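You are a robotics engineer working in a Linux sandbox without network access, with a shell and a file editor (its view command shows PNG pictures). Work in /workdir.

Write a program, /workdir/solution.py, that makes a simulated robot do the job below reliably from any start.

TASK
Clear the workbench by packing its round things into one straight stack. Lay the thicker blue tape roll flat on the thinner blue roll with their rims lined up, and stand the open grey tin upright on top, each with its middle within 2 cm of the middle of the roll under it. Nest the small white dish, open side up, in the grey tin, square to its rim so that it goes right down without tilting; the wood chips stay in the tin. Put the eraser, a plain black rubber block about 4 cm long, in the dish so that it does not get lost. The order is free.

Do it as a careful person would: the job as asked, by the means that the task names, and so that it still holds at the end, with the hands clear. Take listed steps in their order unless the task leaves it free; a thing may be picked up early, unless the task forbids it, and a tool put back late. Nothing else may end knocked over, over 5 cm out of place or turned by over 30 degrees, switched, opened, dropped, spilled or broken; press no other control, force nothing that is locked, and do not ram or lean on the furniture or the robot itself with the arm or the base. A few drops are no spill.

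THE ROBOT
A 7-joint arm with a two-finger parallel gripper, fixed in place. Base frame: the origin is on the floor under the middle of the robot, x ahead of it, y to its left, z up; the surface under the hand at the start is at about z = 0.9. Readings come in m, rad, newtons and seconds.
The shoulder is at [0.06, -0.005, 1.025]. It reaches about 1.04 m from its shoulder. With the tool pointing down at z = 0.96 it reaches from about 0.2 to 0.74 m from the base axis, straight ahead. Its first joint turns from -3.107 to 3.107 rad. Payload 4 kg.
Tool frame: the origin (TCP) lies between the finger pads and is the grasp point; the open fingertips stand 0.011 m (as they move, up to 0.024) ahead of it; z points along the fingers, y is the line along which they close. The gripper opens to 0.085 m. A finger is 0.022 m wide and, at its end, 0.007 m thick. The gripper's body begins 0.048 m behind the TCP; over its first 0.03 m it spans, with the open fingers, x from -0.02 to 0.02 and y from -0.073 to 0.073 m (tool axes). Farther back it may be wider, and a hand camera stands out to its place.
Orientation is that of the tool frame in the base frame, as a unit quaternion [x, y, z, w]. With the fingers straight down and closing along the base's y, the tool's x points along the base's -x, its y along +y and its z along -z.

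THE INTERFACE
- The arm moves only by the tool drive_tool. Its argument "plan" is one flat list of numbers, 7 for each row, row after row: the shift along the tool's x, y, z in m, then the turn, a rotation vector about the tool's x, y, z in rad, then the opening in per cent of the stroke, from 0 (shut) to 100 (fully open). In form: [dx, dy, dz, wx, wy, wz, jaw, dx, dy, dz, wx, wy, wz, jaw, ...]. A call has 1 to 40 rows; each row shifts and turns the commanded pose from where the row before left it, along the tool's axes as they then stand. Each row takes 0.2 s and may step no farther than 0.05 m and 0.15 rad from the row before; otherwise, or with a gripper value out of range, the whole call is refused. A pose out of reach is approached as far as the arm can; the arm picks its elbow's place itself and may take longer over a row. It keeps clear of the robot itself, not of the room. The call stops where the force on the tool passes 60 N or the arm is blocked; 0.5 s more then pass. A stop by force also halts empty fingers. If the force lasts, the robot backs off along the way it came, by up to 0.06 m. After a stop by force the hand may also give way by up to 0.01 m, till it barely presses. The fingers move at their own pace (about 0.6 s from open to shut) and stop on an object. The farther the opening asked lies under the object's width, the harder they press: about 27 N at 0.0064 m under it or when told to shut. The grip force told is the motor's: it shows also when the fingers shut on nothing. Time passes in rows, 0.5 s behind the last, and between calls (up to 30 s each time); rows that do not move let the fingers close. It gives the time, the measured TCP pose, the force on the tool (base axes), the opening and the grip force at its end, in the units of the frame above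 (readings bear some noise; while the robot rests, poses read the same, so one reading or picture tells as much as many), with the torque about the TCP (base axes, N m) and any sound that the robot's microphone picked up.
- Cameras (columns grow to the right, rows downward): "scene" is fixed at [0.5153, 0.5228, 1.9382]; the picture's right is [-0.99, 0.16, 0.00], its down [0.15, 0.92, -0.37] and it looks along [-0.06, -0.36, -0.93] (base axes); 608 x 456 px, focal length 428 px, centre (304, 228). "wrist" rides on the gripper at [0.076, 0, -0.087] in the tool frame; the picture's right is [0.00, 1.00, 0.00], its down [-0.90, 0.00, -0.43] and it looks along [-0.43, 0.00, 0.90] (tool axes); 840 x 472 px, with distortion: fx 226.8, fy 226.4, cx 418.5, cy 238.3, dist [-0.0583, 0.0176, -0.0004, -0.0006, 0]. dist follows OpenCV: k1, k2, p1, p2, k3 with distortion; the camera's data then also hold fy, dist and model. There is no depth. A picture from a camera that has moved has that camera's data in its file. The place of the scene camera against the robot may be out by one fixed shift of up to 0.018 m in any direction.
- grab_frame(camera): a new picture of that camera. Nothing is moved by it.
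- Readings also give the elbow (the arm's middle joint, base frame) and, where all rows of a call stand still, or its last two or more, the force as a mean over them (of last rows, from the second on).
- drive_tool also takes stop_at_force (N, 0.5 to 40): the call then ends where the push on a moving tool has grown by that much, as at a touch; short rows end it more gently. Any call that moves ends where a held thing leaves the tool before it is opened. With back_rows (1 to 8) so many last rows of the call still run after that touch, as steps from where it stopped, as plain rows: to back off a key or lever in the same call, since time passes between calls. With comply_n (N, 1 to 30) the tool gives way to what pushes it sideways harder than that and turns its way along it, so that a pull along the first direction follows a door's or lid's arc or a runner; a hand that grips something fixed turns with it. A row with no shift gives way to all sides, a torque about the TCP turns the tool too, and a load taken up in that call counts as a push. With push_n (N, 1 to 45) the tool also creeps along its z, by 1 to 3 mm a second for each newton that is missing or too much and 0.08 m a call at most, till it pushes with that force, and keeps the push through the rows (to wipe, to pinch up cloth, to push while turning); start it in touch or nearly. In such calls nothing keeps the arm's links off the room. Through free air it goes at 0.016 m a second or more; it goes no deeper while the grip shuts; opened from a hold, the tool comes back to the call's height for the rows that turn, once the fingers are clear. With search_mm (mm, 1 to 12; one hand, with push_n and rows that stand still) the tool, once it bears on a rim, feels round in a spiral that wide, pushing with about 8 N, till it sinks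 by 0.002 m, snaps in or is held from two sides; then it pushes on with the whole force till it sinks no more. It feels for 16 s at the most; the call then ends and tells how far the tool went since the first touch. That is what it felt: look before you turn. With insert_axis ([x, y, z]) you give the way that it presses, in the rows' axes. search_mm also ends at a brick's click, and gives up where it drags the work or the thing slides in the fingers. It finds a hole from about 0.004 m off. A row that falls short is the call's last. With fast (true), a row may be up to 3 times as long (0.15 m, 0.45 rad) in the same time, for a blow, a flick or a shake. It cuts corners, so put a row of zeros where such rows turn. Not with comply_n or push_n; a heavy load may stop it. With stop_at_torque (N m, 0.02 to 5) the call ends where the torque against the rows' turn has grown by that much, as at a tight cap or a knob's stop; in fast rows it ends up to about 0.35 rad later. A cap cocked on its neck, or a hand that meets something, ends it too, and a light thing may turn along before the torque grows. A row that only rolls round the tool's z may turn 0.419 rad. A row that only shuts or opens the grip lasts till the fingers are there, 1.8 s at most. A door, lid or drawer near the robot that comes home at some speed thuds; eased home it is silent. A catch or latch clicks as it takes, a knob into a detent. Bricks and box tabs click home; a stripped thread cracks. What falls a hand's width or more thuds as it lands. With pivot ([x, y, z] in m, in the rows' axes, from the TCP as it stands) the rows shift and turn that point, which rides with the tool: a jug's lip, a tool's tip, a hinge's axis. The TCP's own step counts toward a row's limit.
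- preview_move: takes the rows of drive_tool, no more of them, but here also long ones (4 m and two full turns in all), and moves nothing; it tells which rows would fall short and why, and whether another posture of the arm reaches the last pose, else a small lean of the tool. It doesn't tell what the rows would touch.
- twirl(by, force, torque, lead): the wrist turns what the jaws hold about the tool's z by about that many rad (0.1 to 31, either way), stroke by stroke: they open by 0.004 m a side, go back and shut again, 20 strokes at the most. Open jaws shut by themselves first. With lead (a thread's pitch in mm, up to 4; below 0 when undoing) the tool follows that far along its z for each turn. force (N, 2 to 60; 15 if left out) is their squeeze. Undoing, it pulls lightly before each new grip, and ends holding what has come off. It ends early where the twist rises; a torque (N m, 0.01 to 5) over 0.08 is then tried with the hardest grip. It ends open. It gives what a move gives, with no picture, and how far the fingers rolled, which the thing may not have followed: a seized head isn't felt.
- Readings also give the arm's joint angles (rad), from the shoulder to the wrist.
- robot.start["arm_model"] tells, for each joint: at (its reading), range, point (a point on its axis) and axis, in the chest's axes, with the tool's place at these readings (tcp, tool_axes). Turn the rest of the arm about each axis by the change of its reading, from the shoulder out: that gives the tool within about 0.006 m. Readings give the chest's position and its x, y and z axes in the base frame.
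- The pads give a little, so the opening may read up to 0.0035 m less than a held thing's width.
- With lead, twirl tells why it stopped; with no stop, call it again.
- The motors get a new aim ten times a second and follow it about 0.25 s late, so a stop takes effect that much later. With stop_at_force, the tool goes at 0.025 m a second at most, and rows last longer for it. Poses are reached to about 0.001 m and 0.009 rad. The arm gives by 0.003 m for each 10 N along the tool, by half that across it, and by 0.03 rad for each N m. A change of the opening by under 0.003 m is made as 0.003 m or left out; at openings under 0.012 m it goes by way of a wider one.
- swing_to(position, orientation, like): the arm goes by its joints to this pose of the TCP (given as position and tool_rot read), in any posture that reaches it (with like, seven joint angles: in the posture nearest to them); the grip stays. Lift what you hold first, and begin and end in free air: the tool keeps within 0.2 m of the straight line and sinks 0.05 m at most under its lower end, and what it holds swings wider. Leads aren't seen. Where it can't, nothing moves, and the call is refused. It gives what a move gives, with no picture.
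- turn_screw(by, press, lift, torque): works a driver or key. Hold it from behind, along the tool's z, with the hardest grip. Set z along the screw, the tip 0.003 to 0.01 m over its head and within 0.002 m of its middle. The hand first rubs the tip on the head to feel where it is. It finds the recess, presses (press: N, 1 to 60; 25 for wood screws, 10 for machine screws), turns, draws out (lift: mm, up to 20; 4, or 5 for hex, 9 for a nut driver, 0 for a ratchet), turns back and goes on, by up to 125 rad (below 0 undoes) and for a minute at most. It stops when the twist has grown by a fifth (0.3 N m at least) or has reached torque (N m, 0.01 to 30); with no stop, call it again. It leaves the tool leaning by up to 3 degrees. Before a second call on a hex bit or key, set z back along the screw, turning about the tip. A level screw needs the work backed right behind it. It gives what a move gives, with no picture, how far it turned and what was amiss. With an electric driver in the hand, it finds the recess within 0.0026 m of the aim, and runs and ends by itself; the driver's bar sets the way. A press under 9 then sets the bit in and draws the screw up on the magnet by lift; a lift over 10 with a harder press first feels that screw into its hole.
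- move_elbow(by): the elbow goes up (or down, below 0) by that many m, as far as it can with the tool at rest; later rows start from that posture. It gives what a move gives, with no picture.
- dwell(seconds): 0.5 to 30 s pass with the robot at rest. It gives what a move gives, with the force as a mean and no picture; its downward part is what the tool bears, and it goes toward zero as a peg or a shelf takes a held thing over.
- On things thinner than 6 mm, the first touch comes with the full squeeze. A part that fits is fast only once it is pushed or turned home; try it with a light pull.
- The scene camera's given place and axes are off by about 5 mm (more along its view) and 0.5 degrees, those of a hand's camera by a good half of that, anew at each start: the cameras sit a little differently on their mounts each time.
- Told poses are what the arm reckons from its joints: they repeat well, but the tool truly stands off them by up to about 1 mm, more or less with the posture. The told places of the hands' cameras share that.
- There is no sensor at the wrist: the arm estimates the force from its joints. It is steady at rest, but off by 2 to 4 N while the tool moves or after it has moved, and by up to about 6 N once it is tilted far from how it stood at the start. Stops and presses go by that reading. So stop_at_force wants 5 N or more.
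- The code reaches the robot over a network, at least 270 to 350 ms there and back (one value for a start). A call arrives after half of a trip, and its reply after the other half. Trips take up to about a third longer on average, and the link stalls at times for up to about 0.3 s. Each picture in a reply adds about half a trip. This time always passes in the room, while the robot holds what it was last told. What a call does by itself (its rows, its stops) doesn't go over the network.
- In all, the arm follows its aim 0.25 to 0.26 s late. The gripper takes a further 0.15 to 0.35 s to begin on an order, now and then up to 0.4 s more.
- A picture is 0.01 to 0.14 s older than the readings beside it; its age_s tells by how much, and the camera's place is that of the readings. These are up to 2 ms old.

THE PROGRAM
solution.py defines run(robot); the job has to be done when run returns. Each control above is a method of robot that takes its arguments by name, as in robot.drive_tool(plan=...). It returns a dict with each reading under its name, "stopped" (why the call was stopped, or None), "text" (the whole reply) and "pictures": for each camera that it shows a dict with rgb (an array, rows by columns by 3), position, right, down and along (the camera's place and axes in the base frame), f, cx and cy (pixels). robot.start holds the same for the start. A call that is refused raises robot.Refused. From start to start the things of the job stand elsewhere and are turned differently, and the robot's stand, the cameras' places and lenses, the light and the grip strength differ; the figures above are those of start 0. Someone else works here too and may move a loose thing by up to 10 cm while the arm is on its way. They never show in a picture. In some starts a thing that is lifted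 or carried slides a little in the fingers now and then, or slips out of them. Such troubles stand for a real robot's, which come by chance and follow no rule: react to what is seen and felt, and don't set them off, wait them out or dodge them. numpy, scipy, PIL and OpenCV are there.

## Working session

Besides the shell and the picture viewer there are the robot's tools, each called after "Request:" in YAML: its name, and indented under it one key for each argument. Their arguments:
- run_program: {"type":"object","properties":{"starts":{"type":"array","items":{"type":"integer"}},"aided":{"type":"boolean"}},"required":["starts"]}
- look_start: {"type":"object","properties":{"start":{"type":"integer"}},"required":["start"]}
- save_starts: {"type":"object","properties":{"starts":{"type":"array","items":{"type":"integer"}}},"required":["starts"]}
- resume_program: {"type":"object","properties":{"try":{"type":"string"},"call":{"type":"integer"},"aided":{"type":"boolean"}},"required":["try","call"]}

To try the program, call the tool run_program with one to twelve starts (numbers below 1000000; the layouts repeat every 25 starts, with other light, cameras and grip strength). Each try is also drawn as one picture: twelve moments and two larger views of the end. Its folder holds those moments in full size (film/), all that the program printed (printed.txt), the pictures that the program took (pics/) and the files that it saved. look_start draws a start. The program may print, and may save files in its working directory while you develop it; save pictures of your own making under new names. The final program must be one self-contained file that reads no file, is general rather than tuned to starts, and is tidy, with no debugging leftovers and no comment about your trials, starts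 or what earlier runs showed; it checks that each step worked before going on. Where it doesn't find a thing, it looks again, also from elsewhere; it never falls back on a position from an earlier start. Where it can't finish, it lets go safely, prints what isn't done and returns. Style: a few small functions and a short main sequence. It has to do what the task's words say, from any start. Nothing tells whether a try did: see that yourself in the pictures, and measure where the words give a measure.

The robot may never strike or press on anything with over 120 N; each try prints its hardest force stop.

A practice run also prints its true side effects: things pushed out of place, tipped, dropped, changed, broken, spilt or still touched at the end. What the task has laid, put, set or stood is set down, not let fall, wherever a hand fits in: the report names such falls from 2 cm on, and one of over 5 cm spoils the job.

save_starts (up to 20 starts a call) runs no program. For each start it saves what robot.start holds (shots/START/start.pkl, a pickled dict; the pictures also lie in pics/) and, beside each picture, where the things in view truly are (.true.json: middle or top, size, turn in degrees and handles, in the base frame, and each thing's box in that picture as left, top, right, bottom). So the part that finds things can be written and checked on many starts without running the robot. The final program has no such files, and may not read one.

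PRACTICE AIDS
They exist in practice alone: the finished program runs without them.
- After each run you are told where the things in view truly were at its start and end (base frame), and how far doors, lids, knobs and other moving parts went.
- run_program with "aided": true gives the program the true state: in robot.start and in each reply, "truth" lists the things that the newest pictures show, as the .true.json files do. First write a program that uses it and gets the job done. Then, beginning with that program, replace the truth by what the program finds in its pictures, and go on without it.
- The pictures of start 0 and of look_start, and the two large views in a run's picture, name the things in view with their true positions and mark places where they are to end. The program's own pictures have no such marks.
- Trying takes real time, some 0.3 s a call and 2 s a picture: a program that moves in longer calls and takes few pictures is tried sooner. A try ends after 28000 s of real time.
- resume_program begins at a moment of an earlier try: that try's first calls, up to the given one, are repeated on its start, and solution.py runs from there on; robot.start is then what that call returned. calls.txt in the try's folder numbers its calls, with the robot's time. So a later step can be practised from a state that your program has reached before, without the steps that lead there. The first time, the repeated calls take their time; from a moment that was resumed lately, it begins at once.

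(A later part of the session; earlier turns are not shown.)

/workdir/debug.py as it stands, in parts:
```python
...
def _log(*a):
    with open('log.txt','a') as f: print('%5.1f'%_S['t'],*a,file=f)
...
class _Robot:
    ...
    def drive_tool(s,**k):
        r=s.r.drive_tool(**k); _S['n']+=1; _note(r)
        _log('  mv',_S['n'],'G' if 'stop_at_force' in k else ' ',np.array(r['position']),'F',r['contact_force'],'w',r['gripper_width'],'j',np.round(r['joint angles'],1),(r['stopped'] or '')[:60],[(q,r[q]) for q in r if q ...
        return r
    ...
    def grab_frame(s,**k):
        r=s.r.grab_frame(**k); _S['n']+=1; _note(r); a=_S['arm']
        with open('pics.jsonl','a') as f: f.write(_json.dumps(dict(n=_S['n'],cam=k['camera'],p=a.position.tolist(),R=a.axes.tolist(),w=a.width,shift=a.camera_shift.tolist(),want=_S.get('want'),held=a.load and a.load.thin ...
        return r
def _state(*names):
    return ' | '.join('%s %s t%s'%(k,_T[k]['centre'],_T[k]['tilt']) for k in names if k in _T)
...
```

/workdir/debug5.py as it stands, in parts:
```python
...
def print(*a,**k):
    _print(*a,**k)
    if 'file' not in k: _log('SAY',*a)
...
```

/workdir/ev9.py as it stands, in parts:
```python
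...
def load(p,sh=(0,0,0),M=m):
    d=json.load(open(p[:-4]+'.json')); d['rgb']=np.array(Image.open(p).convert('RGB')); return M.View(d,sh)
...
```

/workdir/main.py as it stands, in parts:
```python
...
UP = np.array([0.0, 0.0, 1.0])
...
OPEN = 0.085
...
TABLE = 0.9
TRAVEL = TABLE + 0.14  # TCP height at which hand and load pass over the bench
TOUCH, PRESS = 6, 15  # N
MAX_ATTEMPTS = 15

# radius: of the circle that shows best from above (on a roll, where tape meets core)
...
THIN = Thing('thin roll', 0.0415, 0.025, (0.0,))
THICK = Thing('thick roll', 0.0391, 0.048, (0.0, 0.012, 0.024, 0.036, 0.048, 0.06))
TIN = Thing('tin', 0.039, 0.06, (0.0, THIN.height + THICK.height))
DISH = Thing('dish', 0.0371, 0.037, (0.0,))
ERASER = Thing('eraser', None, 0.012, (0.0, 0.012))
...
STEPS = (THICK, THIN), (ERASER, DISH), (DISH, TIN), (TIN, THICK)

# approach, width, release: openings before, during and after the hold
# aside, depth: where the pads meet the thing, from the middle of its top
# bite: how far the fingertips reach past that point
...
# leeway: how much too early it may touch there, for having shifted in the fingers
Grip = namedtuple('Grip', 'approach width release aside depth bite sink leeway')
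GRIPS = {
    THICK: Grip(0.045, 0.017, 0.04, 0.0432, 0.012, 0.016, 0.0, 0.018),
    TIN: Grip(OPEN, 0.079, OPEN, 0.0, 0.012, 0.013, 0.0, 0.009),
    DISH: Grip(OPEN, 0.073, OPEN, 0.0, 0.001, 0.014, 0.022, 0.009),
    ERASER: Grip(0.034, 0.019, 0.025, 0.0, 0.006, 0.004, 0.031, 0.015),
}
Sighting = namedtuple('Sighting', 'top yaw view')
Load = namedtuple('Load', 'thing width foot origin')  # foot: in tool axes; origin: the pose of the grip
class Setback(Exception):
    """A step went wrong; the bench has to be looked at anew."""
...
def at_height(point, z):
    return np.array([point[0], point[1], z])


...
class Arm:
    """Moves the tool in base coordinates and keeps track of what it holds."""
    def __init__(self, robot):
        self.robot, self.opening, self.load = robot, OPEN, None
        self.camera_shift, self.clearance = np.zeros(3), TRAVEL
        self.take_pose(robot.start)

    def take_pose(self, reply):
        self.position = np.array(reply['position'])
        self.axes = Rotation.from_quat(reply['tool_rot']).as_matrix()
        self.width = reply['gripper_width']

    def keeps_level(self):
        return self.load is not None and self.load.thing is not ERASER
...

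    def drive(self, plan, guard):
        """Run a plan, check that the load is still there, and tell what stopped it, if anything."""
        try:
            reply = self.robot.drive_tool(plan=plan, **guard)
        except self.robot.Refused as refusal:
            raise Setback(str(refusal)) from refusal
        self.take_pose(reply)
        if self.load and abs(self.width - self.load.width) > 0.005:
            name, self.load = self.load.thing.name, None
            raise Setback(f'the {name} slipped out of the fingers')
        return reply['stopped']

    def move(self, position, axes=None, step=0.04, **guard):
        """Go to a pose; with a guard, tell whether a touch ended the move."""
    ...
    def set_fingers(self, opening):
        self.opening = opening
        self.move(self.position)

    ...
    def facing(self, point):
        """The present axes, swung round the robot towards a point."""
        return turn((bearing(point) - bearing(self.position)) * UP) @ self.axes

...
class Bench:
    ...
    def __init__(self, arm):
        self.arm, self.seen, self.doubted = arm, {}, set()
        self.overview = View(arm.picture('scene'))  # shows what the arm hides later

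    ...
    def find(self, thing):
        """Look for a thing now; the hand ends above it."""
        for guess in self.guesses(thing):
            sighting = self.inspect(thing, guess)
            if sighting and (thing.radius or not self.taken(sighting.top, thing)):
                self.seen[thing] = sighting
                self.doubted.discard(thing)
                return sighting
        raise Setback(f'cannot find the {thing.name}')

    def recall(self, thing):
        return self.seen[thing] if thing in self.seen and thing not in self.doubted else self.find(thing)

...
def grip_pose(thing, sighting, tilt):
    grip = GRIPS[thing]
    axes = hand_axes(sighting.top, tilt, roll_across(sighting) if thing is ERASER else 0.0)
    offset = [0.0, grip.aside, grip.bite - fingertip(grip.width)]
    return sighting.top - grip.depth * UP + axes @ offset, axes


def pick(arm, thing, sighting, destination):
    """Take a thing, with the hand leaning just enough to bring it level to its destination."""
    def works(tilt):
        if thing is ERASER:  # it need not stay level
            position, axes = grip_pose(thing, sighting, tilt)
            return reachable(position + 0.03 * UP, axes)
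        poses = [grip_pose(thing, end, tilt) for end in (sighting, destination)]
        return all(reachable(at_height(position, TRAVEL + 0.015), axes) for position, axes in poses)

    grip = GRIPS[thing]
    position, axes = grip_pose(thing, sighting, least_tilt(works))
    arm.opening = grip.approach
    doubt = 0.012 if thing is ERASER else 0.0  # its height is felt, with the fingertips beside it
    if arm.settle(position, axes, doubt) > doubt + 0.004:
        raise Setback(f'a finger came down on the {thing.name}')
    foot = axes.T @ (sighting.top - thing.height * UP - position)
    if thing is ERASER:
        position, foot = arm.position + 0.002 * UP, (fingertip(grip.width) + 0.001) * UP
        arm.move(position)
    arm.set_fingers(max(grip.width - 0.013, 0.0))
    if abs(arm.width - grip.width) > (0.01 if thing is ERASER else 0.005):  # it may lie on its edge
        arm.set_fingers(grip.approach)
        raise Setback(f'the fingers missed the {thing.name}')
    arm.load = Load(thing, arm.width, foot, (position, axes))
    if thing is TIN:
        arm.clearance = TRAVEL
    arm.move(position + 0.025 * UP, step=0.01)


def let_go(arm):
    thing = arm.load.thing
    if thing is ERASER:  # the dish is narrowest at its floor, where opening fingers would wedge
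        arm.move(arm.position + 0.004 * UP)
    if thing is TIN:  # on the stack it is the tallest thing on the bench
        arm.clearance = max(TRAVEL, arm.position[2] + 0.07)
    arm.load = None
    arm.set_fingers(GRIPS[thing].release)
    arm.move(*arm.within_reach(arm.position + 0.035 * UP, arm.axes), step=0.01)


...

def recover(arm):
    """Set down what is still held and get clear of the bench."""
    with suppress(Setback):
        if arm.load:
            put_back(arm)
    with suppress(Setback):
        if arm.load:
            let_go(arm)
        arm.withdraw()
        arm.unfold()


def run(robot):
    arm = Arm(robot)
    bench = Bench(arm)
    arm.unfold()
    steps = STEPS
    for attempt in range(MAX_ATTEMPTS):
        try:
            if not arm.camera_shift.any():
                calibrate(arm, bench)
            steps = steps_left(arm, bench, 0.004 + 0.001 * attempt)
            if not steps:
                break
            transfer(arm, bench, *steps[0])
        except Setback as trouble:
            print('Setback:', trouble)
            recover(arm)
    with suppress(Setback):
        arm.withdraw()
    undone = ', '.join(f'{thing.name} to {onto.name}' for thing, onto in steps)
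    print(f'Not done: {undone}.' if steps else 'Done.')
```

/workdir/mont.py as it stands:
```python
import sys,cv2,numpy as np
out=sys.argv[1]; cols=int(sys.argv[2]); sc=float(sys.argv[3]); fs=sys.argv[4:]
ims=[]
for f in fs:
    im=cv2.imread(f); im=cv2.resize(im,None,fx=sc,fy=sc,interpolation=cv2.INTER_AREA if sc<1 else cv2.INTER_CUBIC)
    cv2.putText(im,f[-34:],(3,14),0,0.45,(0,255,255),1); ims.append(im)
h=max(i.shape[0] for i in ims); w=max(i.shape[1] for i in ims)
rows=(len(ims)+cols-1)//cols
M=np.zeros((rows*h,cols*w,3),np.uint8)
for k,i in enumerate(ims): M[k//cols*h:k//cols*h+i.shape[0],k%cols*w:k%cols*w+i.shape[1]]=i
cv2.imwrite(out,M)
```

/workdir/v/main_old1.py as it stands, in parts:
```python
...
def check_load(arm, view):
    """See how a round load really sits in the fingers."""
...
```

View /workdir/v/ends.png

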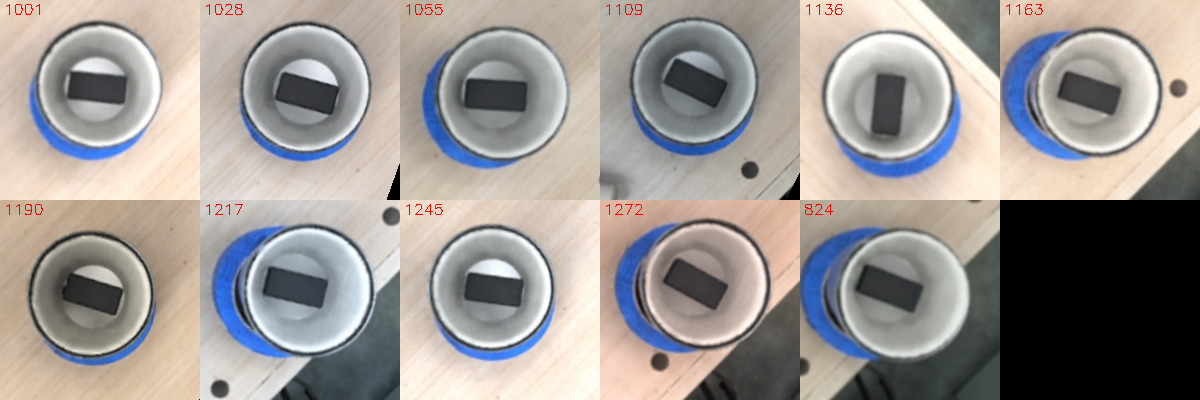

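```bash
cd /workdir && p=runs/047_start1082/pics; python3 mont.py v/m.png 3 0.55 $p/131_wrist.png $p/140_wrist.png $p/147_wrist.png $p/150_wrist.png $p/152_wrist.png $p/154_wrist.png $p/156_wrist.png $p/162_wrist.png $p/174_scene.png; for n in 131 140 147 150 152 154 156; do python3 -c "
import json;j=json.load(open('$p/${n}_wrist.json'));print($n,j['position'],j['along'])"; done
```

```text
131 [0.7749, 0.0818, 1.1305] [-0.3968, -0.0436, -0.9169]
140 [0.6433, 0.2853, 1.1616] [-0.14, -0.0618, -0.9882]
147 [0.7741, 0.081, 1.1317] [-0.3929, -0.0466, -0.9184]
150 [0.7009, 0.0698, 1.2013] [-0.4211, -0.0476, -0.9058]
152 [0.5917, 0.0508, 1.1999] [-0.4247, -0.0447, -0.9043]
154 [0.7265, 0.0747, 1.2613] [-0.26, -0.027, -0.9653]
156 [0.6282, 0.0544, 1.2016] [-0.4246, -0.0454, -0.9043]
```

View /workdir/v/m.png

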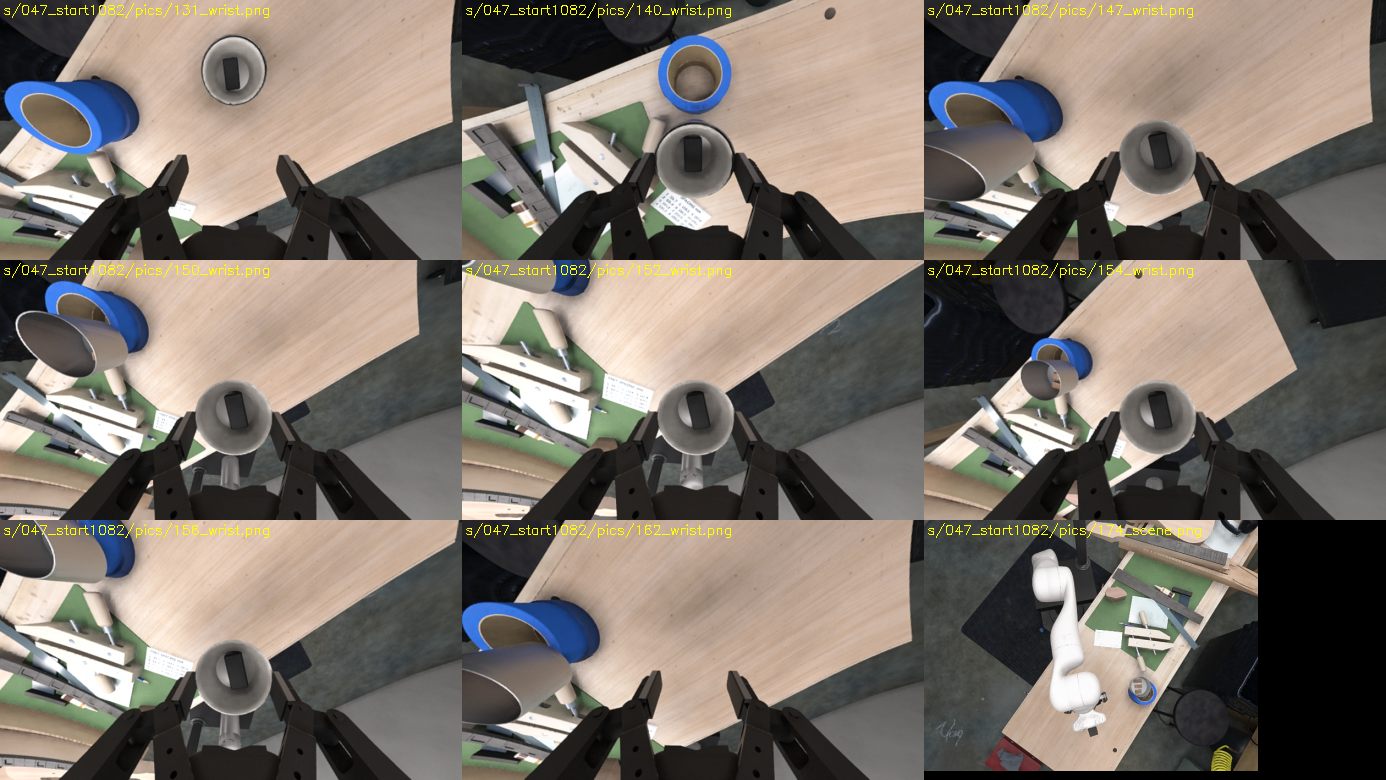

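```bash
cd /workdir && p=runs/047_start1082/pics; fs=$(ls $p | grep 'scene.png' | sort -n | sed -n 5,12p | sed "s#^#$p/#"); python3 mont.py v/m.png 4 0.55 $fs; sed -n 175,215p runs/047_start1082/calls.txt | grep -c .; grep -h "PICKED" runs/0[34]*/log.txt | grep " tin " | awk '{print $7}' | sort | tr '\n' ' '; echo; grep -B6 -A6 "SAY Setback: the tin slipped" runs/042_start590/log.txt | cut -c1-200
```

```text
41
0.0774 0.0776 0.0779 0.078 0.078 0.078 0.078 0.0781 0.0783 0.0783 0.0784 0.0784 0.0784 0.0784 0.0784 0.0785 0.0787 0.0788 0.079 0.0792 0.0792 0.0792 0.0792 
223.6   mv 119 G [0.5155 0.014  0.9475] F [-0.3, -1.1, -0.2] w 0.0851 j [ 0.6  0.5  0.8  1.7 -0.4  1.1  0.4]  
223.6 SETTLE -inf -
225.0   mv 120   [0.5153 0.014  0.9479] F [-0.8, -1.2, 0.2] w 0.0783 j [ 0.6  0.5  0.8  1.7 -0.4  1.1  0.4]  
226.5   mv 121   [0.5156 0.0139 0.973 ] F [-0.1, -0.1, -0.5] w 0.0783 j [ 0.6  0.5  0.8  1.6 -0.4  1.2  0.4]  
226.5 PICKED tool tilt 1 w 0.0783 tin [0.517, 0.015, 0.93] t0
227.4   mv 122   [0.5165 0.0148 0.9775] F [0.7, 0.3, 2.1] w 0.0665 j [ 0.6  0.5  0.8  1.6 -0.4  1.2  0.4] stopped in row 1: the held thing left the tool; the commande 
227.4 SAY Setback: the tin slipped out of the fingers
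229.1   mv 123   [0.516  0.0153 1.0405] F [-0.1, -1.2, -1.3] w 0.0665 j [ 0.6  0.4  0.8  1.5 -0.3  1.4  0.3]  
231.0   mv 124   [0.5089 0.0147 1.1998] F [-1.0, -1.0, -0.9] w 0.0665 j [ 0.5  0.4  0.8  0.9 -0.3  1.9  0.3]  
233.4 swing [ 0.3  0.1  0.3  1.1 -0.1  2.   0.1] None
235.9   mv 126   [0.6075 0.0867 1.0547] F [-0.3, -0.2, -0.8] w 0.0665 j [ 0.3  0.6  0.3  1.  -0.2  1.6  0.1]  
235.9    fit thick roll moved [ 0.  -0.2  1.9] err [-1.3 -0.8  0.9] share 1.00
235.9 FOUND thick roll [0.6807 0.0982 0.9739] err [-1.3 -0.8  0.9]  calls 2
```

View /workdir/v/m.png

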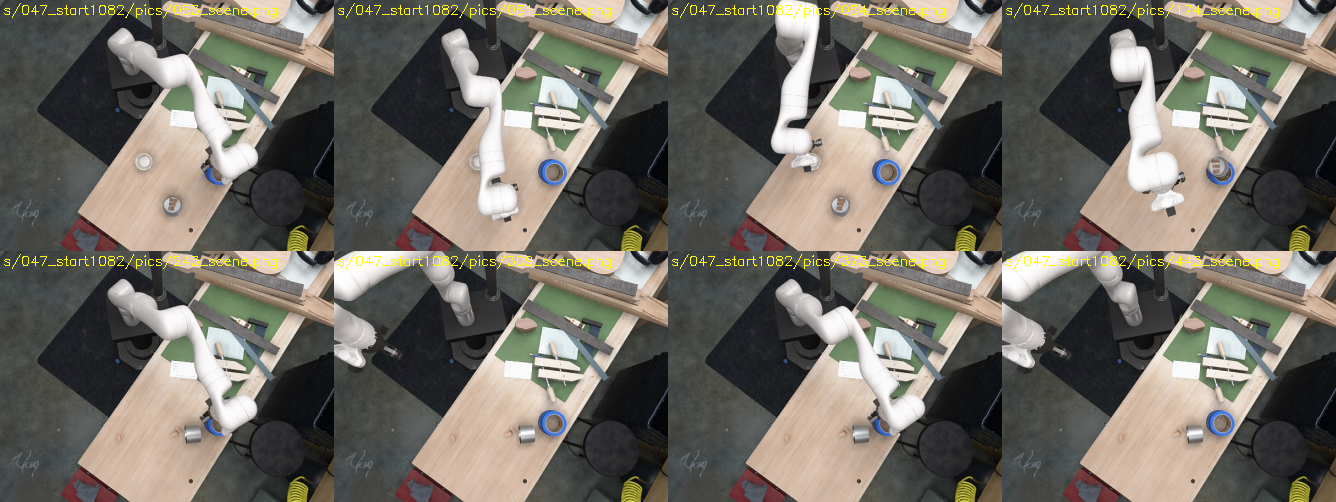

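```bash
cd /workdir && python3 - <<'E'
s=open('main_v4.py').read()
def rep(a,b):
    global s
    assert s.count(a)==1,(s.count(a),a)
    s=s.replace(a,b)
rep("MAX_ATTEMPTS = 15\n","MAX_ATTEMPTS, MAX_VAIN_SEARCHES = 15, 6\n")
rep("# approach, width, release: openings before, during and after the hold\n",
    "# approach, width, release: openings before, during and after the hold\n"
    "# squeeze: the opening asked in the hold; for the tin, too wide to catch the dish should the tin slip\n")
rep("'approach width release aside","'approach width release squeeze aside")
rep("Grip(0.045, 0.017, 0.04, ","Grip(0.045, 0.017, 0.04, 0.004, ")
rep("Grip(OPEN, 0.079, OPEN, ","Grip(OPEN, 0.079, OPEN, 0.0755, ")
rep("Grip(OPEN, 0.073, OPEN, ","Grip(OPEN, 0.073, OPEN, 0.06, ")
rep("Grip(0.034, 0.019, 0.025, ","Grip(0.034, 0.019, 0.025, 0.006, ")
rep("        self.camera_shift, self.clearance = np.zeros(3), TRAVEL\n",
    "        self.camera_shift, self.tin_lifted = np.zeros(3), False\n")
rep("""        self.width = reply['gripper_width']

""","""        self.width, self.gripping = reply['gripper_width'], reply['grasp_force'] > 2

    @property
    def clearance(self):
        \"\"\"The TCP height that is safe now: out of the hand, a lifted tin may be on the stack.\"\"\"
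        holds_tin = self.load is not None and self.load.thing is TIN
        return TRAVEL + TIN.height if self.tin_lifted and not holds_tin else TRAVEL

""")
rep("        if self.load and abs(self.width - self.load.width) > 0.005:\n",
    "        if self.load and not (self.gripping and abs(self.width - self.load.width) < 0.005):\n")
rep("        self.arm, self.seen, self.doubted = arm, {}, set()\n",
    "        self.arm, self.seen, self.doubted, self.vain_searches = arm, {}, set(), 0\n")
rep("""                self.doubted.discard(thing)
                return sighting
""","""                self.doubted.discard(thing)
                if thing is TIN:
                    self.arm.tin_lifted = sighting.top[2] > TABLE + 0.1
                return sighting
        self.vain_searches += 1
""")
rep("at_height(position, TRAVEL + 0.015), axes) for","at_height(position, arm.clearance + 0.015), axes) for")
rep("""    arm.set_fingers(max(grip.width - 0.013, 0.0))
    if abs(arm.width - grip.width) > (0.01 if thing is ERASER else 0.005):  # it may lie on its edge
""","""    arm.set_fingers(grip.squeeze)
    spread = 0.01 if thing is ERASER else 0.005  # the eraser may lie on its edge
    if not (arm.gripping and abs(arm.width - grip.width) < spread):
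""")
rep("""    if thing is TIN:
        arm.clearance = TRAVEL
""","""    arm.tin_lifted |= thing is TIN
""")
rep("""    if thing is TIN:  # on the stack it is the tallest thing on the bench
        arm.clearance = max(TRAVEL, arm.position[2] + 0.07)
""","")
rep("""    steps = STEPS
    for attempt in range(MAX_ATTEMPTS):
        try:
""","""    for attempt in range(MAX_ATTEMPTS):
        steps = STEPS
        try:
""")
rep("""            recover(arm)
    with suppress""","""            recover(arm)
            if bench.vain_searches >= MAX_VAIN_SEARCHES:
                break
    with suppress""")
rep("f'Not done: {undone}.'","f'Not done or not confirmed: {undone}.'")
open('main.py','w').write(s)
d=open('debug.py').read()
d=d.replace("'w',r['gripper_width'],'j'","'w',r['gripper_width'],'g',r['grasp_force'],'held',_S['arm'].load and _S['arm'].load.thing.name.split()[0],'j'")
open('debug.py','w').write(d)
E
awk 'length>110' main.py; cat main.py debug.py > solution.py; python3 -c "import solution"; diff main_v4.py main.py | grep -c '^[<>]'
```

```text
48
```

Request:
run_program:
  starts: [1082,1272,590,1163]
  aided: true

```text
start 1082: the program ran to its end; ended at 250 s after 134 calls; force stops 0; side effects: none; picture: runs/048_start1082/film.png
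truly, at the start (base frame, m): blue masking tape roll middle [0.48, 0.37, 0.971], turned -45.0 degrees; masking tape middle [0.691, 0.308, 0.912], turned -52.0 degrees; scrap tin middle [0.794, 0.082, 0.93], turned -115.0 degrees; white oil dish middle [0.585, -0.007, 0.918], turned -112.0 degrees; black eraser middle [0.303, 0.592, 0.914], turned -39.0 degrees; mahogany offcut middle [0.228, 0.282, 0.933], turned -90.0 degrees; loose ebony fretboard middle [0.268, 0.483, 0.912], turned -132.0 degrees; guitar neck middle [0.04, 0.516, 0.976], turned 63.0 degrees; green bench mat middle [0.247, 0.483, 0.901], turned -45.0 degrees; spiral notepad middle [0.336, 0.429, 0.905], turned -111.0 degrees; inner handscrew handle middle [0.38, 0.39, 0.927], turned to -0.0 degrees (shut 0.0, open 360.0); small glue bottle middle [0.246, 0.52, 0.911], turned -133.0 degrees; blue pencil middle [0.381, 0.32, 0.906], turned -117.0 degrees; wooden handscrew clamp middle [0.438, 0.387, 0.925], turned -108.0 degrees; fret spacing card middle [0.425, 0.211, 0.902], turned -107.0 degrees; try square middle [0.338, 0.562, 0.911], turned -28.0 degrees
truly, at the end (base frame, m): blue masking tape roll middle [0.692, 0.309, 0.949], turned -56.0 degrees; masking tape middle [0.691, 0.308, 0.912], turned -52.0 degrees; scrap tin middle [0.691, 0.303, 1.003], turned -101.0 degrees; white oil dish middle [0.691, 0.304, 1.019], turned -91.0 degrees; black eraser middle [0.691, 0.304, 1.01], turned -159.0 degrees; fret spacing card middle [0.425, 0.211, 0.902], turned -107.0 degrees; outer handscrew handle middle [0.553, 0.333, 0.926], turned to -0.0 degrees (shut 0.0, open 360.0); blue pencil middle [0.381, 0.32, 0.906], turned -117.0 degrees; wooden handscrew clamp middle [0.438, 0.387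, 0.925], turned -108.0 degrees; handscrew jaw middle [0.49, 0.386, 0.925], turned to -0.0 degrees (shut -12.0, open 38.0); inner handscrew handle middle [0.38, 0.39, 0.927], turned to 0.0 degrees (shut 0.0, open 360.0); mahogany offcut middle [0.228, 0.282, 0.933], turned -90.0 degrees; spiral notepad middle [0.336, 0.429, 0.905], turned -111.0 degrees; loose ebony fretboard middle [0.268, 0.483, 0.912], turned -132.0 degrees
truly, parts that move: inner handscrew handle turns from 0 (shut) to 360 (open) degrees: -0 at the start, -0 to -0 on the way, 0 at the end; outer handscrew handle turns from 0 (shut) to 360 (open) degrees: -0 at the start, -0 to -0 on the way, -0 at the end; handscrew jaw turns from -12 (shut) to 38 (open) degrees: -0 at the start, -0 to -0 on the way, -0 at the end
Setback: the dish slipped out of the fingers
Done.

start 1272: the program ran to its end; ended at 229 s after 120 calls; force stops 0; side effects: none; picture: runs/048_start1272/film.png
truly, at the start (base frame, m): blue masking tape roll middle [0.516, 0.405, 0.971], turned -45.0 degrees; masking tape middle [0.788, 0.274, 0.912], turned -49.0 degrees; scrap tin middle [0.781, 0.0, 0.93], turned 95.0 degrees; white oil dish middle [0.571, 0.096, 0.918], turned 76.0 degrees; black eraser middle [0.338, 0.627, 0.914], turned -39.0 degrees; mahogany offcut middle [0.263, 0.317, 0.933], turned -90.0 degrees; fret spacing card middle [0.46, 0.246, 0.902], turned -107.0 degrees; blue pencil middle [0.416, 0.356, 0.906], turned -117.0 degrees; inner handscrew handle middle [0.416, 0.425, 0.927], turned to -0.0 degrees (shut 0.0, open 360.0); wooden handscrew clamp middle [0.473, 0.422, 0.925], turned -108.0 degrees; handscrew jaw middle [0.525, 0.421, 0.925], turned to -0.0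 degrees (shut -12.0, open 38.0); spiral notepad middle [0.371, 0.464, 0.905], turned -111.0 degrees; outer handscrew handle middle [0.588, 0.369, 0.926], turned to -0.0 degrees (shut 0.0, open 360.0); loose ebony fretboard middle [0.303, 0.518, 0.912], turned -132.0 degrees; green bench mat middle [0.282, 0.519, 0.901], turned -45.0 degrees
truly, at the end (base frame, m): blue masking tape roll middle [0.787, 0.273, 0.949], turned -60.0 degrees; masking tape middle [0.788, 0.274, 0.912], turned -49.0 degrees; scrap tin middle [0.792, 0.268, 1.003], turned 124.0 degrees; white oil dish middle [0.792, 0.268, 1.015], turned 98.0 degrees; black eraser middle [0.791, 0.269, 1.007], turned -146.0 degrees; fret spacing card middle [0.46, 0.246, 0.902], turned -107.0 degrees; outer handscrew handle middle [0.588, 0.369, 0.926], turned to -0.0 degrees (shut 0.0, open 360.0); blue pencil middle [0.416, 0.356, 0.906], turned -117.0 degrees; mahogany offcut middle [0.263, 0.317, 0.933], turned -90.0 degrees; wooden handscrew clamp middle [0.473, 0.422, 0.925], turned -108.0 degrees; handscrew jaw middle [0.525, 0.421, 0.925], turned to -0.0 degrees (shut -12.0, open 38.0); inner handscrew handle middle [0.416, 0.425, 0.927], turned to -0.0 degrees (shut 0.0, open 360.0); spiral notepad middle [0.371, 0.464, 0.905], turned -111.0 degrees
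truly, parts that move: inner handscrew handle turns from 0 (shut) to 360 (open) degrees: -0 at the start, -0 to -0 on the way, -0 at the end; handscrew jaw turns from -12 (shut) to 38 (open) degrees: -0 at the start, -0 to -0 on the way, -0 at the end; outer handscrew handle turns from 0 (shut) to 360 (open) degrees: -0 at the start, -0 to -0 on the way, -0 at the end
Done.

start 590: the program ran to its end; ended at 223 s after 122 calls; force stops 0; side effects: none; picture: runs/048_start590/film.png
truly, at the start (base frame, m): blue masking tape roll middle [0.445, 0.405, 0.971], turned -45.0 degrees; masking tape middle [0.682, 0.098, 0.912], turned 50.0 degrees; scrap tin middle [0.517, 0.015, 0.93], turned -174.0 degrees; white oil dish middle [0.458, 0.124, 0.918], turned -143.0 degrees; black eraser middle [0.268, 0.627, 0.914], turned -39.0 degrees; inner handscrew handle middle [0.345, 0.425, 0.927], turned to -0.0 degrees (shut 0.0, open 360.0); blue pencil middle [0.346, 0.356, 0.906], turned -117.0 degrees; wooden handscrew clamp middle [0.402, 0.422, 0.925], turned -108.0 degrees; mahogany offcut middle [0.193, 0.317, 0.933], turned -90.0 degrees; fret spacing card middle [0.389, 0.246, 0.902], turned -107.0 degrees; handscrew jaw middle [0.455, 0.421, 0.925], turned to -0.0 degrees (shut -12.0, open 38.0); outer handscrew handle middle [0.518, 0.369, 0.926], turned to -0.0 degrees (shut 0.0, open 360.0); spiral notepad middle [0.301, 0.464, 0.905], turned -111.0 degrees; loose ebony fretboard middle [0.233, 0.518, 0.912], turned -132.0 degrees; green bench mat middle [0.212, 0.519, 0.901], turned -45.0 degrees; small glue bottle middle [0.211, 0.555, 0.911], turned -133.0 degrees
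truly, at the end (base frame, m): blue masking tape roll middle [0.681, 0.1, 0.949], turned -79.0 degrees; masking tape middle [0.682, 0.098, 0.912], turned 50.0 degrees; scrap tin middle [0.682, 0.094, 1.003], turned -166.0 degrees; white oil dish middle [0.682, 0.094, 1.015], turned -140.0 degrees; black eraser middle [0.682, 0.094, 1.006], turned -159.0 degrees; fret spacing card middle [0.389, 0.246, 0.902], turned -107.0 degrees; outer handscrew handle middle [0.518, 0.369, 0.926], turned to -0.0 degrees (shut 0.0, open 360.0); blue pencil middle [0.346, 0.356, 0.906], turned -117.0 degrees; handscrew jaw middle [0.455, 0.421, 0.925], turned to -0.0 degrees (shut -12.0, open 38.0)
truly, parts that move: inner handscrew handle turns from 0 (shut) to 360 (open) degrees: -0 at the start, -0 to -0 on the way, -0 at the end; handscrew jaw turns from -12 (shut) to 38 (open) degrees: -0 at the start, -0 to -0 on the way, -0 at the end; outer handscrew handle turns from 0 (shut) to 360 (open) degrees: -0 at the start, -0 to -0 on the way, -0 at the end
Done.

start 1163: the program ran to its end; ended at 235 s after 120 calls; force stops 0; side effects: none; picture: runs/048_start1163/film.png
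truly, at the start (base frame, m): blue masking tape roll middle [0.516, 0.405, 0.971], turned -45.0 degrees; masking tape middle [0.827, 0.179, 0.912], turned 92.0 degrees; scrap tin middle [0.798, 0.014, 0.93], turned -134.0 degrees; white oil dish middle [0.56, 0.064, 0.918], turned -27.0 degrees; black eraser middle [0.338, 0.627, 0.914], turned -39.0 degrees; fret spacing card middle [0.46, 0.246, 0.902], turned -107.0 degrees; mahogany offcut middle [0.263, 0.317, 0.933], turned -90.0 degrees; blue pencil middle [0.416, 0.356, 0.906], turned -117.0 degrees; inner handscrew handle middle [0.416, 0.425, 0.927], turned to -0.0 degrees (shut 0.0, open 360.0); wooden handscrew clamp middle [0.473, 0.422, 0.925], turned -108.0 degrees; outer handscrew handle middle [0.588, 0.369, 0.926], turned to -0.0 degrees (shut 0.0, open 360.0); handscrew jaw middle [0.525, 0.421, 0.925], turned to -0.0 degrees (shut -12.0, open 38.0)
truly, at the end (base frame, m): blue masking tape roll middle [0.83, 0.181, 0.949], turned -70.0 degrees; masking tape middle [0.827, 0.179, 0.912], turned 92.0 degrees; scrap tin middle [0.832, 0.177, 1.003], turned -117.0 degrees; white oil dish middle [0.832, 0.178, 1.014], turned -15.0 degrees; black eraser middle [0.832, 0.179, 1.006], turned -160.0 degrees; fret spacing card middle [0.46, 0.246, 0.902], turned -107.0 degrees; outer handscrew handle middle [0.588, 0.369, 0.926], turned to -0.0 degrees (shut 0.0, open 360.0); blue pencil middle [0.416, 0.356, 0.906], turned -117.0 degrees; mahogany offcut middle [0.263, 0.317, 0.933], turned -90.0 degrees; wooden handscrew clamp middle [0.473, 0.422, 0.925], turned -108.0 degrees; handscrew jaw middle [0.525, 0.421, 0.925], turned to -0.0 degrees (shut -12.0, open 38.0); inner handscrew handle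 middle [0.416, 0.425, 0.927], turned to 0.0 degrees (shut 0.0, open 360.0)
truly, parts that move: inner handscrew handle turns from 0 (shut) to 360 (open) degrees: -0 at the start, -0 to -0 on the way, 0 at the end; outer handscrew handle turns from 0 (shut) to 360 (open) degrees: -0 at the start, -0 to -0 on the way, -0 at the end; handscrew jaw turns from -12 (shut) to 38 (open) degrees: -0 at the start, -0 to -0 on the way, -0 at the end
Done.
```

```bash
cd /workdir && for d in runs/048*; do echo "== $d"; grep -E "SAY|RESULT|INHAND.* tin |PICKED.* tin " $d/log.txt | cut -c1-170; done; python3 - <<'E'
import glob,re,collections
G=collections.defaultdict(list)
for f in glob.glob('runs/048*/log.txt'):
    for l in open(f):
        m=re.search(r' w ([\d.]+) g ([-\d.]+) held (\w+)',l)
        if m and m.group(3)!='None': G[m.group(3)].append((float(m.group(2)),float(m.group(1))))
for k,v in G.items(): print(k,len(v),sorted(v)[:5],max(v))
E
```

```text
== runs/048_start1082
145.0 SAY Setback: the dish slipped out of the fingers
228.7 PICKED tool tilt 19 w 0.0788 tin [0.79, 0.078, 0.955] t0
240.5 INHAND slide [-4.1 -1.4 -1.8] tin [0.691, 0.303, 1.003] t0
250.3 SAY Done.
250.3 RESULT thick roll [ 1.  1. 37.] t0 tin [-1. -6. 54.] t0 dish [ 0.  1. 16.] t3 eraser [ 0.  0. -9.] t3
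== runs/048_start1163
215.2 PICKED tool tilt 29 w 0.0788 tin [0.798, 0.015, 0.955] t0
225.8 INHAND slide [-1.  -2.1 -0.4] tin [0.832, 0.177, 1.003] t0
235.3 SAY Done.
235.3 RESULT thick roll [ 3.  2. 37.] t0 tin [ 2. -4. 54.] t0 dish [ 0.  1. 11.] t2 eraser [ 0.  1. -8.] t2
== runs/048_start1272
209.1 PICKED tool tilt 26 w 0.0788 tin [0.783, 0.0, 0.955] t0
219.4 INHAND slide [ 1.4 -1.1 -1.2] tin [0.792, 0.268, 1.003] t1
228.9 SAY Done.
228.9 RESULT thick roll [-1. -1. 37.] t0 tin [ 5. -5. 54.] t0 dish [ 0.  0. 12.] t0 eraser [-1.  1. -8.] t0
== runs/048_start590
204.7 PICKED tool tilt 0 w 0.0783 tin [0.523, 0.011, 0.954] t0
214.3 INHAND slide [ 1.2  0.7 -0.2] tin [0.682, 0.094, 1.003] t0
222.5 SAY Done.
222.5 RESULT thick roll [-1.  2. 37.] t0 tin [ 1. -6. 54.] t0 dish [ 0.  0. 12.] t1 eraser [ 0.  0. -9.] t1
thick 24 [(21.6, 0.0172), (21.7, 0.0172), (21.8, 0.0169), (22.0, 0.0172), (22.1, 0.0169)] (44.1, 0.0156)
eraser 28 [(21.4, 0.0187), (21.6, 0.0187), (21.9, 0.0187), (21.9, 0.0187), (22.0, 0.0187)] (44.3, 0.0179)
dish 25 [(2.9, 0.0628), (21.9, 0.0736), (21.9, 0.0736), (22.0, 0.0736), (22.1, 0.0736)] (44.1, 0.0733)
tin 24 [(3.6, 0.0775), (4.0, 0.0775), (4.1, 0.0775), (4.4, 0.0775), (5.9, 0.0788)] (21.2, 0.0788)
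```

```bash
cd /workdir && python3 - <<'E'
s=open('main_v4.py').read()
def rep(a,b):
    global s
    assert s.count(a)==1,(s.count(a),a)
    s=s.replace(a,b)
rep("MAX_ATTEMPTS = 15\n","MAX_ATTEMPTS, MAX_VAIN_SEARCHES = 15, 6\n")
rep("        self.camera_shift, self.clearance = np.zeros(3), TRAVEL\n",
    "        self.camera_shift, self.dish_load, self.tin_lifted = np.zeros(3), None, False\n")
rep("""        self.width = reply['gripper_width']

""","""        self.width = reply['gripper_width']

    @property
    def clearance(self):
        \"\"\"The TCP height that is safe now: out of the hand, a lifted tin may be on the stack.\"\"\"
        holds_tin = self.load is not None and self.load.thing is TIN
        return TRAVEL + TIN.height if self.tin_lifted and not holds_tin else TRAVEL

""")
rep("""    def drive(self, plan, guard):
""","""    def check_load(self):
        \"\"\"Notice a slip. When the tin slips, the fingers may close on the dish in it instead.\"\"\"
        thing = self.load.thing
        if thing is TIN and self.dish_load and abs(self.width - GRIPS[DISH].width) < 0.0025:
            self.load = self.dish_load._replace(width=self.width)
            raise Setback('the tin slipped and left the dish in the fingers')
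        if abs(self.width - self.load.width) > 0.005:
            self.load = None
            raise Setback(f'the {thing.name} slipped out of the fingers')

    def drive(self, plan, guard):
""")
rep("""        if self.load and abs(self.width - self.load.width) > 0.005:
            name, self.load = self.load.thing.name, None
            raise Setback(f'the {name} slipped out of the fingers')
""","""        if self.load:
            self.check_load()
""")
rep("        self.arm, self.seen, self.doubted = arm, {}, set()\n",
    "        self.arm, self.seen, self.doubted, self.vain_searches = arm, {}, set(), 0\n")
rep("""                self.doubted.discard(thing)
                return sighting
""","""                self.doubted.discard(thing)
                if thing is TIN:
                    self.arm.tin_lifted = sighting.top[2] > TABLE + 0.1
                return sighting
        self.vain_searches += 1
""")
rep("at_height(position, TRAVEL + 0.015), axes) for","at_height(position, arm.clearance + 0.015), axes) for")
rep("""    if thing is TIN:
        arm.clearance = TRAVEL
""","""    arm.tin_lifted |= thing is TIN
    if thing is DISH:
        arm.dish_load = arm.load
""")
rep("""    if thing is TIN:  # on the stack it is the tallest thing on the bench
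        arm.clearance = max(TRAVEL, arm.position[2] + 0.07)
""","")
rep("""    steps = STEPS
    for attempt in range(MAX_ATTEMPTS):
        try:
""","""    for attempt in range(MAX_ATTEMPTS):
        steps = STEPS
        try:
""")
rep("""            recover(arm)
    with suppress""","""            recover(arm)
            if bench.vain_searches >= MAX_VAIN_SEARCHES:
                break
    with suppress""")
rep("f'Not done: {undone}.'","f'Not done or not confirmed: {undone}.'")
open('main.py','w').write(s)
E
cat > exp7.py <<'E'

_run0=_run
def _run(robot):
    arm=Arm(robot); arm.opening=0.066; arm.tin_lifted=True
    _log('SAY start',arm.position,arm.width)
    pos,axes=grip_pose(DISH,Sighting(np.array([0.585,-0.007,0.937]),0,None),0.34)
    arm.dish_load=Load(DISH,0.073,axes.T@(np.array([0.585,-0.007,0.9])-pos),(pos,axes))
    arm.load=Load(TIN,0.0788,None,None)
    try: arm.check_load()
    except Setback as e: print('Setback:',e); recover(arm)
    robot.start=dict(robot.start,**{k:v for k,v in robot.grab_frame(camera='scene').items() if k!='pictures'})
    _log('SAY after',_state(*_N))
    i=Arm.__init__
    def j(s,r): i(s,r); s.tin_lifted=True
    Arm.__init__=j
    cal=calibrate
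    def c(a,b): a.camera_shift=np.array([1e-5,0,0]); b.doubted|={TIN,DISH,THICK}; b.seen.update({THIN:Sighting(np.array([0.691,0.308,0.925]),0,None),THICK:Sighting(np.array([0.691,0.308,0.973]),0,None),TIN:Sighting(np.array([0.79,0.08,0.96]),0,None),DISH:Sighting(np.array([0.79,0.08,0.975]),0,None)})
    globals()['calibrate']=c
    _run0(robot)
E
awk 'length>110' main.py; cat main.py debug.py exp7.py > solution.py; python3 -c "import solution"
```

```text
(no output)
```

Request:
resume_program:
  try: "047_start1082"
  call: 115
  aided: true

```text
start 1082: the program ran to its end; ended at 333 s after 73 calls; force stops 0; side effects: none; picture: runs/049_start1082/film.png
truly, at the start (base frame, m): blue masking tape roll middle [0.48, 0.37, 0.971], turned -45.0 degrees; masking tape middle [0.691, 0.308, 0.912], turned -52.0 degrees; scrap tin middle [0.794, 0.082, 0.93], turned -115.0 degrees; white oil dish middle [0.585, -0.007, 0.918], turned -112.0 degrees; black eraser middle [0.303, 0.592, 0.914], turned -39.0 degrees; mahogany offcut middle [0.228, 0.282, 0.933], turned -90.0 degrees; loose ebony fretboard middle [0.268, 0.483, 0.912], turned -132.0 degrees; guitar neck middle [0.04, 0.516, 0.976], turned 63.0 degrees; green bench mat middle [0.247, 0.483, 0.901], turned -45.0 degrees; spiral notepad middle [0.336, 0.429, 0.905], turned -111.0 degrees; inner handscrew handle middle [0.38, 0.39, 0.927], turned to -0.0 degrees (shut 0.0, open 360.0); small glue bottle middle [0.246, 0.52, 0.911], turned -133.0 degrees; blue pencil middle [0.381, 0.32, 0.906], turned -117.0 degrees; wooden handscrew clamp middle [0.438, 0.387, 0.925], turned -108.0 degrees; fret spacing card middle [0.425, 0.211, 0.902], turned -107.0 degrees; try square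 middle [0.338, 0.562, 0.911], turned -28.0 degrees
truly, at the end (base frame, m): blue masking tape roll middle [0.691, 0.309, 0.949], turned -56.0 degrees; masking tape middle [0.691, 0.308, 0.912], turned -52.0 degrees; scrap tin middle [0.694, 0.302, 1.003], turned -103.0 degrees; white oil dish middle [0.695, 0.3, 1.013], turned -77.0 degrees; black eraser middle [0.696, 0.298, 1.004], turned -144.0 degrees; fret spacing card middle [0.425, 0.211, 0.902], turned -107.0 degrees; outer handscrew handle middle [0.553, 0.333, 0.926], turned to -0.0 degrees (shut 0.0, open 360.0); blue pencil middle [0.381, 0.32, 0.906], turned -117.0 degrees; wooden handscrew clamp middle [0.438, 0.387, 0.925], turned -108.0 degrees; handscrew jaw middle [0.49, 0.386, 0.925], turned to -0.0 degrees (shut -12.0, open 38.0); inner handscrew handle middle [0.38, 0.39, 0.927], turned to 0.0 degrees (shut 0.0, open 360.0); mahogany offcut middle [0.228, 0.282, 0.933], turned -90.0 degrees; spiral notepad middle [0.336, 0.429, 0.905], turned -111.0 degrees; loose ebony fretboard middle [0.268, 0.483, 0.912], turned -132.0 degrees
truly, parts that move: inner handscrew handle turns from 0 (shut) to 360 (open) degrees: -0 at the start, -0 to -0 on the way, 0 at the end; outer handscrew handle turns from 0 (shut) to 360 (open) degrees: -0 at the start, -0 to -0 on the way, -0 at the end; handscrew jaw turns from -12 (shut) to 38 (open) degrees: -0 at the start, -0 to -0 on the way, -0 at the end
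Setback: the tin slipped out of the fingers
Done.
```

```bash
cd /workdir && grep -vE "  fit |  mv " runs/049*/log.txt | cut -c1-200 | head -50; grep "  mv " runs/049*/log.txt | head -8 | cut -c1-120
```

```text
211.8 SAY start [0.6916 0.3048 1.0064] 0.0664
211.8 SAY Setback: the tin slipped out of the fingers
217.9 swing [ 0.7  0.1  0.4  1.1 -0.1  2.   0.1] None
217.9 SAY after thick roll [0.691, 0.309, 0.949] t0 | thin roll [0.691, 0.308, 0.912] t0 | tin [0.826, 0.103, 0.93] t0 | dish [0.588, -0.008, 0.918] t0 | eraser [0.588, -0.009, 0.91] t0
220.1 swing [ 0.7  0.1  0.4  1.1 -0.1  2.   0.1] None
222.7 FOUND thick roll [0.6931 0.3071 0.9783] err [ 2.1 -1.9  5.3]  calls 2
227.1 FOUND tin [0.8279 0.1007 0.96  ] err [ 1.9 -2.3 -0. ] chips 0.28 dark 0.00 calls 4
235.8 FOUND dish [ 0.5882 -0.0107  0.937 ] err [ 0.2 -2.7  0.5] chips 0.00 dark 0.17 calls 8
237.4 FOUND dish [ 0.5882 -0.0108  0.937 ] err [ 0.2 -2.8  0.5] chips 0.00 dark 0.17 calls 2
237.4 PICK dish
247.1 SETTLE -inf -
250.0 PICKED tool tilt 25 w 0.0728 dish [0.588, -0.012, 0.944] t0
253.5 FOUND tin [0.8271 0.102  0.96  ] err [ 1.1 -1.  -0. ] chips 0.19 dark 0.00 calls 3
261.8 SETTLE 3.2 dish
261.8 INHAND slide [ 0.5 -0.7  0.3] dish [0.828, 0.101, 0.96] t3
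263.3 MOVED dish [0.828, 0.101, 0.96] [0.826, 0.102, 0.939] tilt 6 tcp before 0.019 after 0.018
263.3 MOVED eraser [0.828, 0.099, 0.952] [0.827, 0.099, 0.931] tilt 6 tcp before 0.027 after 0.027
264.9 LOOSE dish [0.826, 0.102, 0.939] t6
267.8 FOUND tin [0.8271 0.1001 0.96  ] err [ 1.1 -3.9 -0. ] chips 0.00 dark 0.20 calls 3
277.1 SETTLE -1.3 - PRESS dish [0.827, 0.102, 0.939] t6 | tin [0.826, 0.104, 0.93] t0
284.4 FOUND tin [0.8286 0.1017 0.96  ] err [ 0.6 -3.3 -0. ] chips 0.00 dark 0.21 calls 3
293.2 SETTLE -2.8 - PRESS dish [0.828, 0.103, 0.939] t6 | tin [0.828, 0.105, 0.93] t0
300.1 FOUND tin [0.8286 0.1015 0.96  ] err [ 0.6 -3.5 -0. ] chips 0.00 dark 0.21 calls 3
301.7 FOUND tin [0.8286 0.1015 0.96  ] err [ 0.6 -3.5 -0. ] chips 0.00 dark 0.21 calls 2
301.7 PICK tin
310.6 SETTLE -inf -
313.5 PICKED tool tilt 25 w 0.0776 tin [0.829, 0.101, 0.954] t0
317.6 FOUND thick roll [0.6914 0.3066 0.9778] err [ 0.4 -2.4  4.8]  calls 3
324.5 SETTLE -4.6 tin
324.5 INHAND slide [ 0.4  0.4 -0.3] tin [0.694, 0.302, 1.003] t0
327.7 LOOSE tin [0.694, 0.302, 1.003] t0
330.7 FOUND tin [0.6964 0.2982 1.033 ] err [ 2.4 -3.8  0. ] chips 0.00 dark 0.16 calls 3
333.2 SAY Done.
333.2 END cpu 1 thick roll [0.691, 0.309, 0.949] t0 | thin roll [0.691, 0.308, 0.912] t0 | tin [0.694, 0.302, 1.003] t0 | dish [0.695, 0.3, 1.013] t7 | eraser [0.696, 0.298, 1.004] t7
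333.2 RESULT thick roll [ 0.  1. 37.] t0 tin [ 3. -7. 54.] t0 dish [ 1. -2. 10.] t7 eraser [ 1. -2. -9.] t7
213.8   mv 1   [0.6912 0.3044 1.1007] F [-1.4, -1.5, -0.9] w 0.0664 g 0.0 held None j [ 0.5  0.8  0.4  0.6 -0.3  1.5  0.
216.3   mv 2   [0.4629 0.1931 1.2   ] F [0.2, -1.0, -0.2] w 0.0664 g 0.0 held None j [ 0.7  0.4  0.4  0.9 -0.1  1.9  0.1
222.7   mv 7   [0.6168 0.2701 1.0985] F [-0.5, -0.4, -0.3] w 0.0852 g 0.0 held None j [ 0.5  0.8  0.3  0.5 -0.2  1.8  0.
225.3   mv 9   [0.6937 0.0679 1.0998] F [-1.3, -1.4, -0.6] w 0.0852 g 0.1 held None j [ 0.2  0.8  0.3  0.6 -0.3  1.7  0.
227.1   mv 11   [0.7191 0.0848 1.0991] F [-1.5, -1.9, -0.2] w 0.0852 g 0.0 held None j [ 0.2  0.8  0.3  0.6 -0.3  1.6  0
229.1   mv 13   [0.7075 0.0688 1.0546] F [0.2, -2.0, -2.1] w 0.0852 g 0.1 held None j [ 0.2  0.9  0.3  0.5 -0.3  1.7  0.
230.8   mv 15   [0.7288 0.0832 1.0398] F [-0.4, -1.5, -0.4] w 0.0852 g 0.2 held None j [ 0.2  0.9  0.3  0.6 -0.3  1.6  0
233.1   mv 17   [0.6675 0.0642 1.1747] F [-0.7, -1.0, 0.0] w 0.0852 g 0.0 held None j [ 0.2  0.6  0.3  0.6 -0.2  1.7  0.
```

```bash
cd /workdir && cat > exp7.py <<'E'

_tr=transfer; _staged=[]
def transfer(arm,bench,thing,onto):
    if thing is DISH and not _staged:
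        _staged.append(1)
        _tr(arm,bench,TIN,THICK)
        dest=bench.find(TIN); src=bench.find(DISH)
        pick(arm,DISH,src,dest); top=bench.find(TIN).top
        ax=arm.facing(top); arm.move(top-0.012*UP-ax@arm.load.foot+0.06*UP,ax); arm.move(arm.position-0.06*UP,step=0.01)
        bench.seen[DISH]=src._replace(top=top); bench.doubted|={TIN,DISH,THICK}
        arm.load=Load(TIN,0.0788,None,None)
        arm.check_load()
    _tr(arm,bench,thing,onto)
E
cat main.py debug.py exp7.py > solution.py
```

```text
(no output)
```

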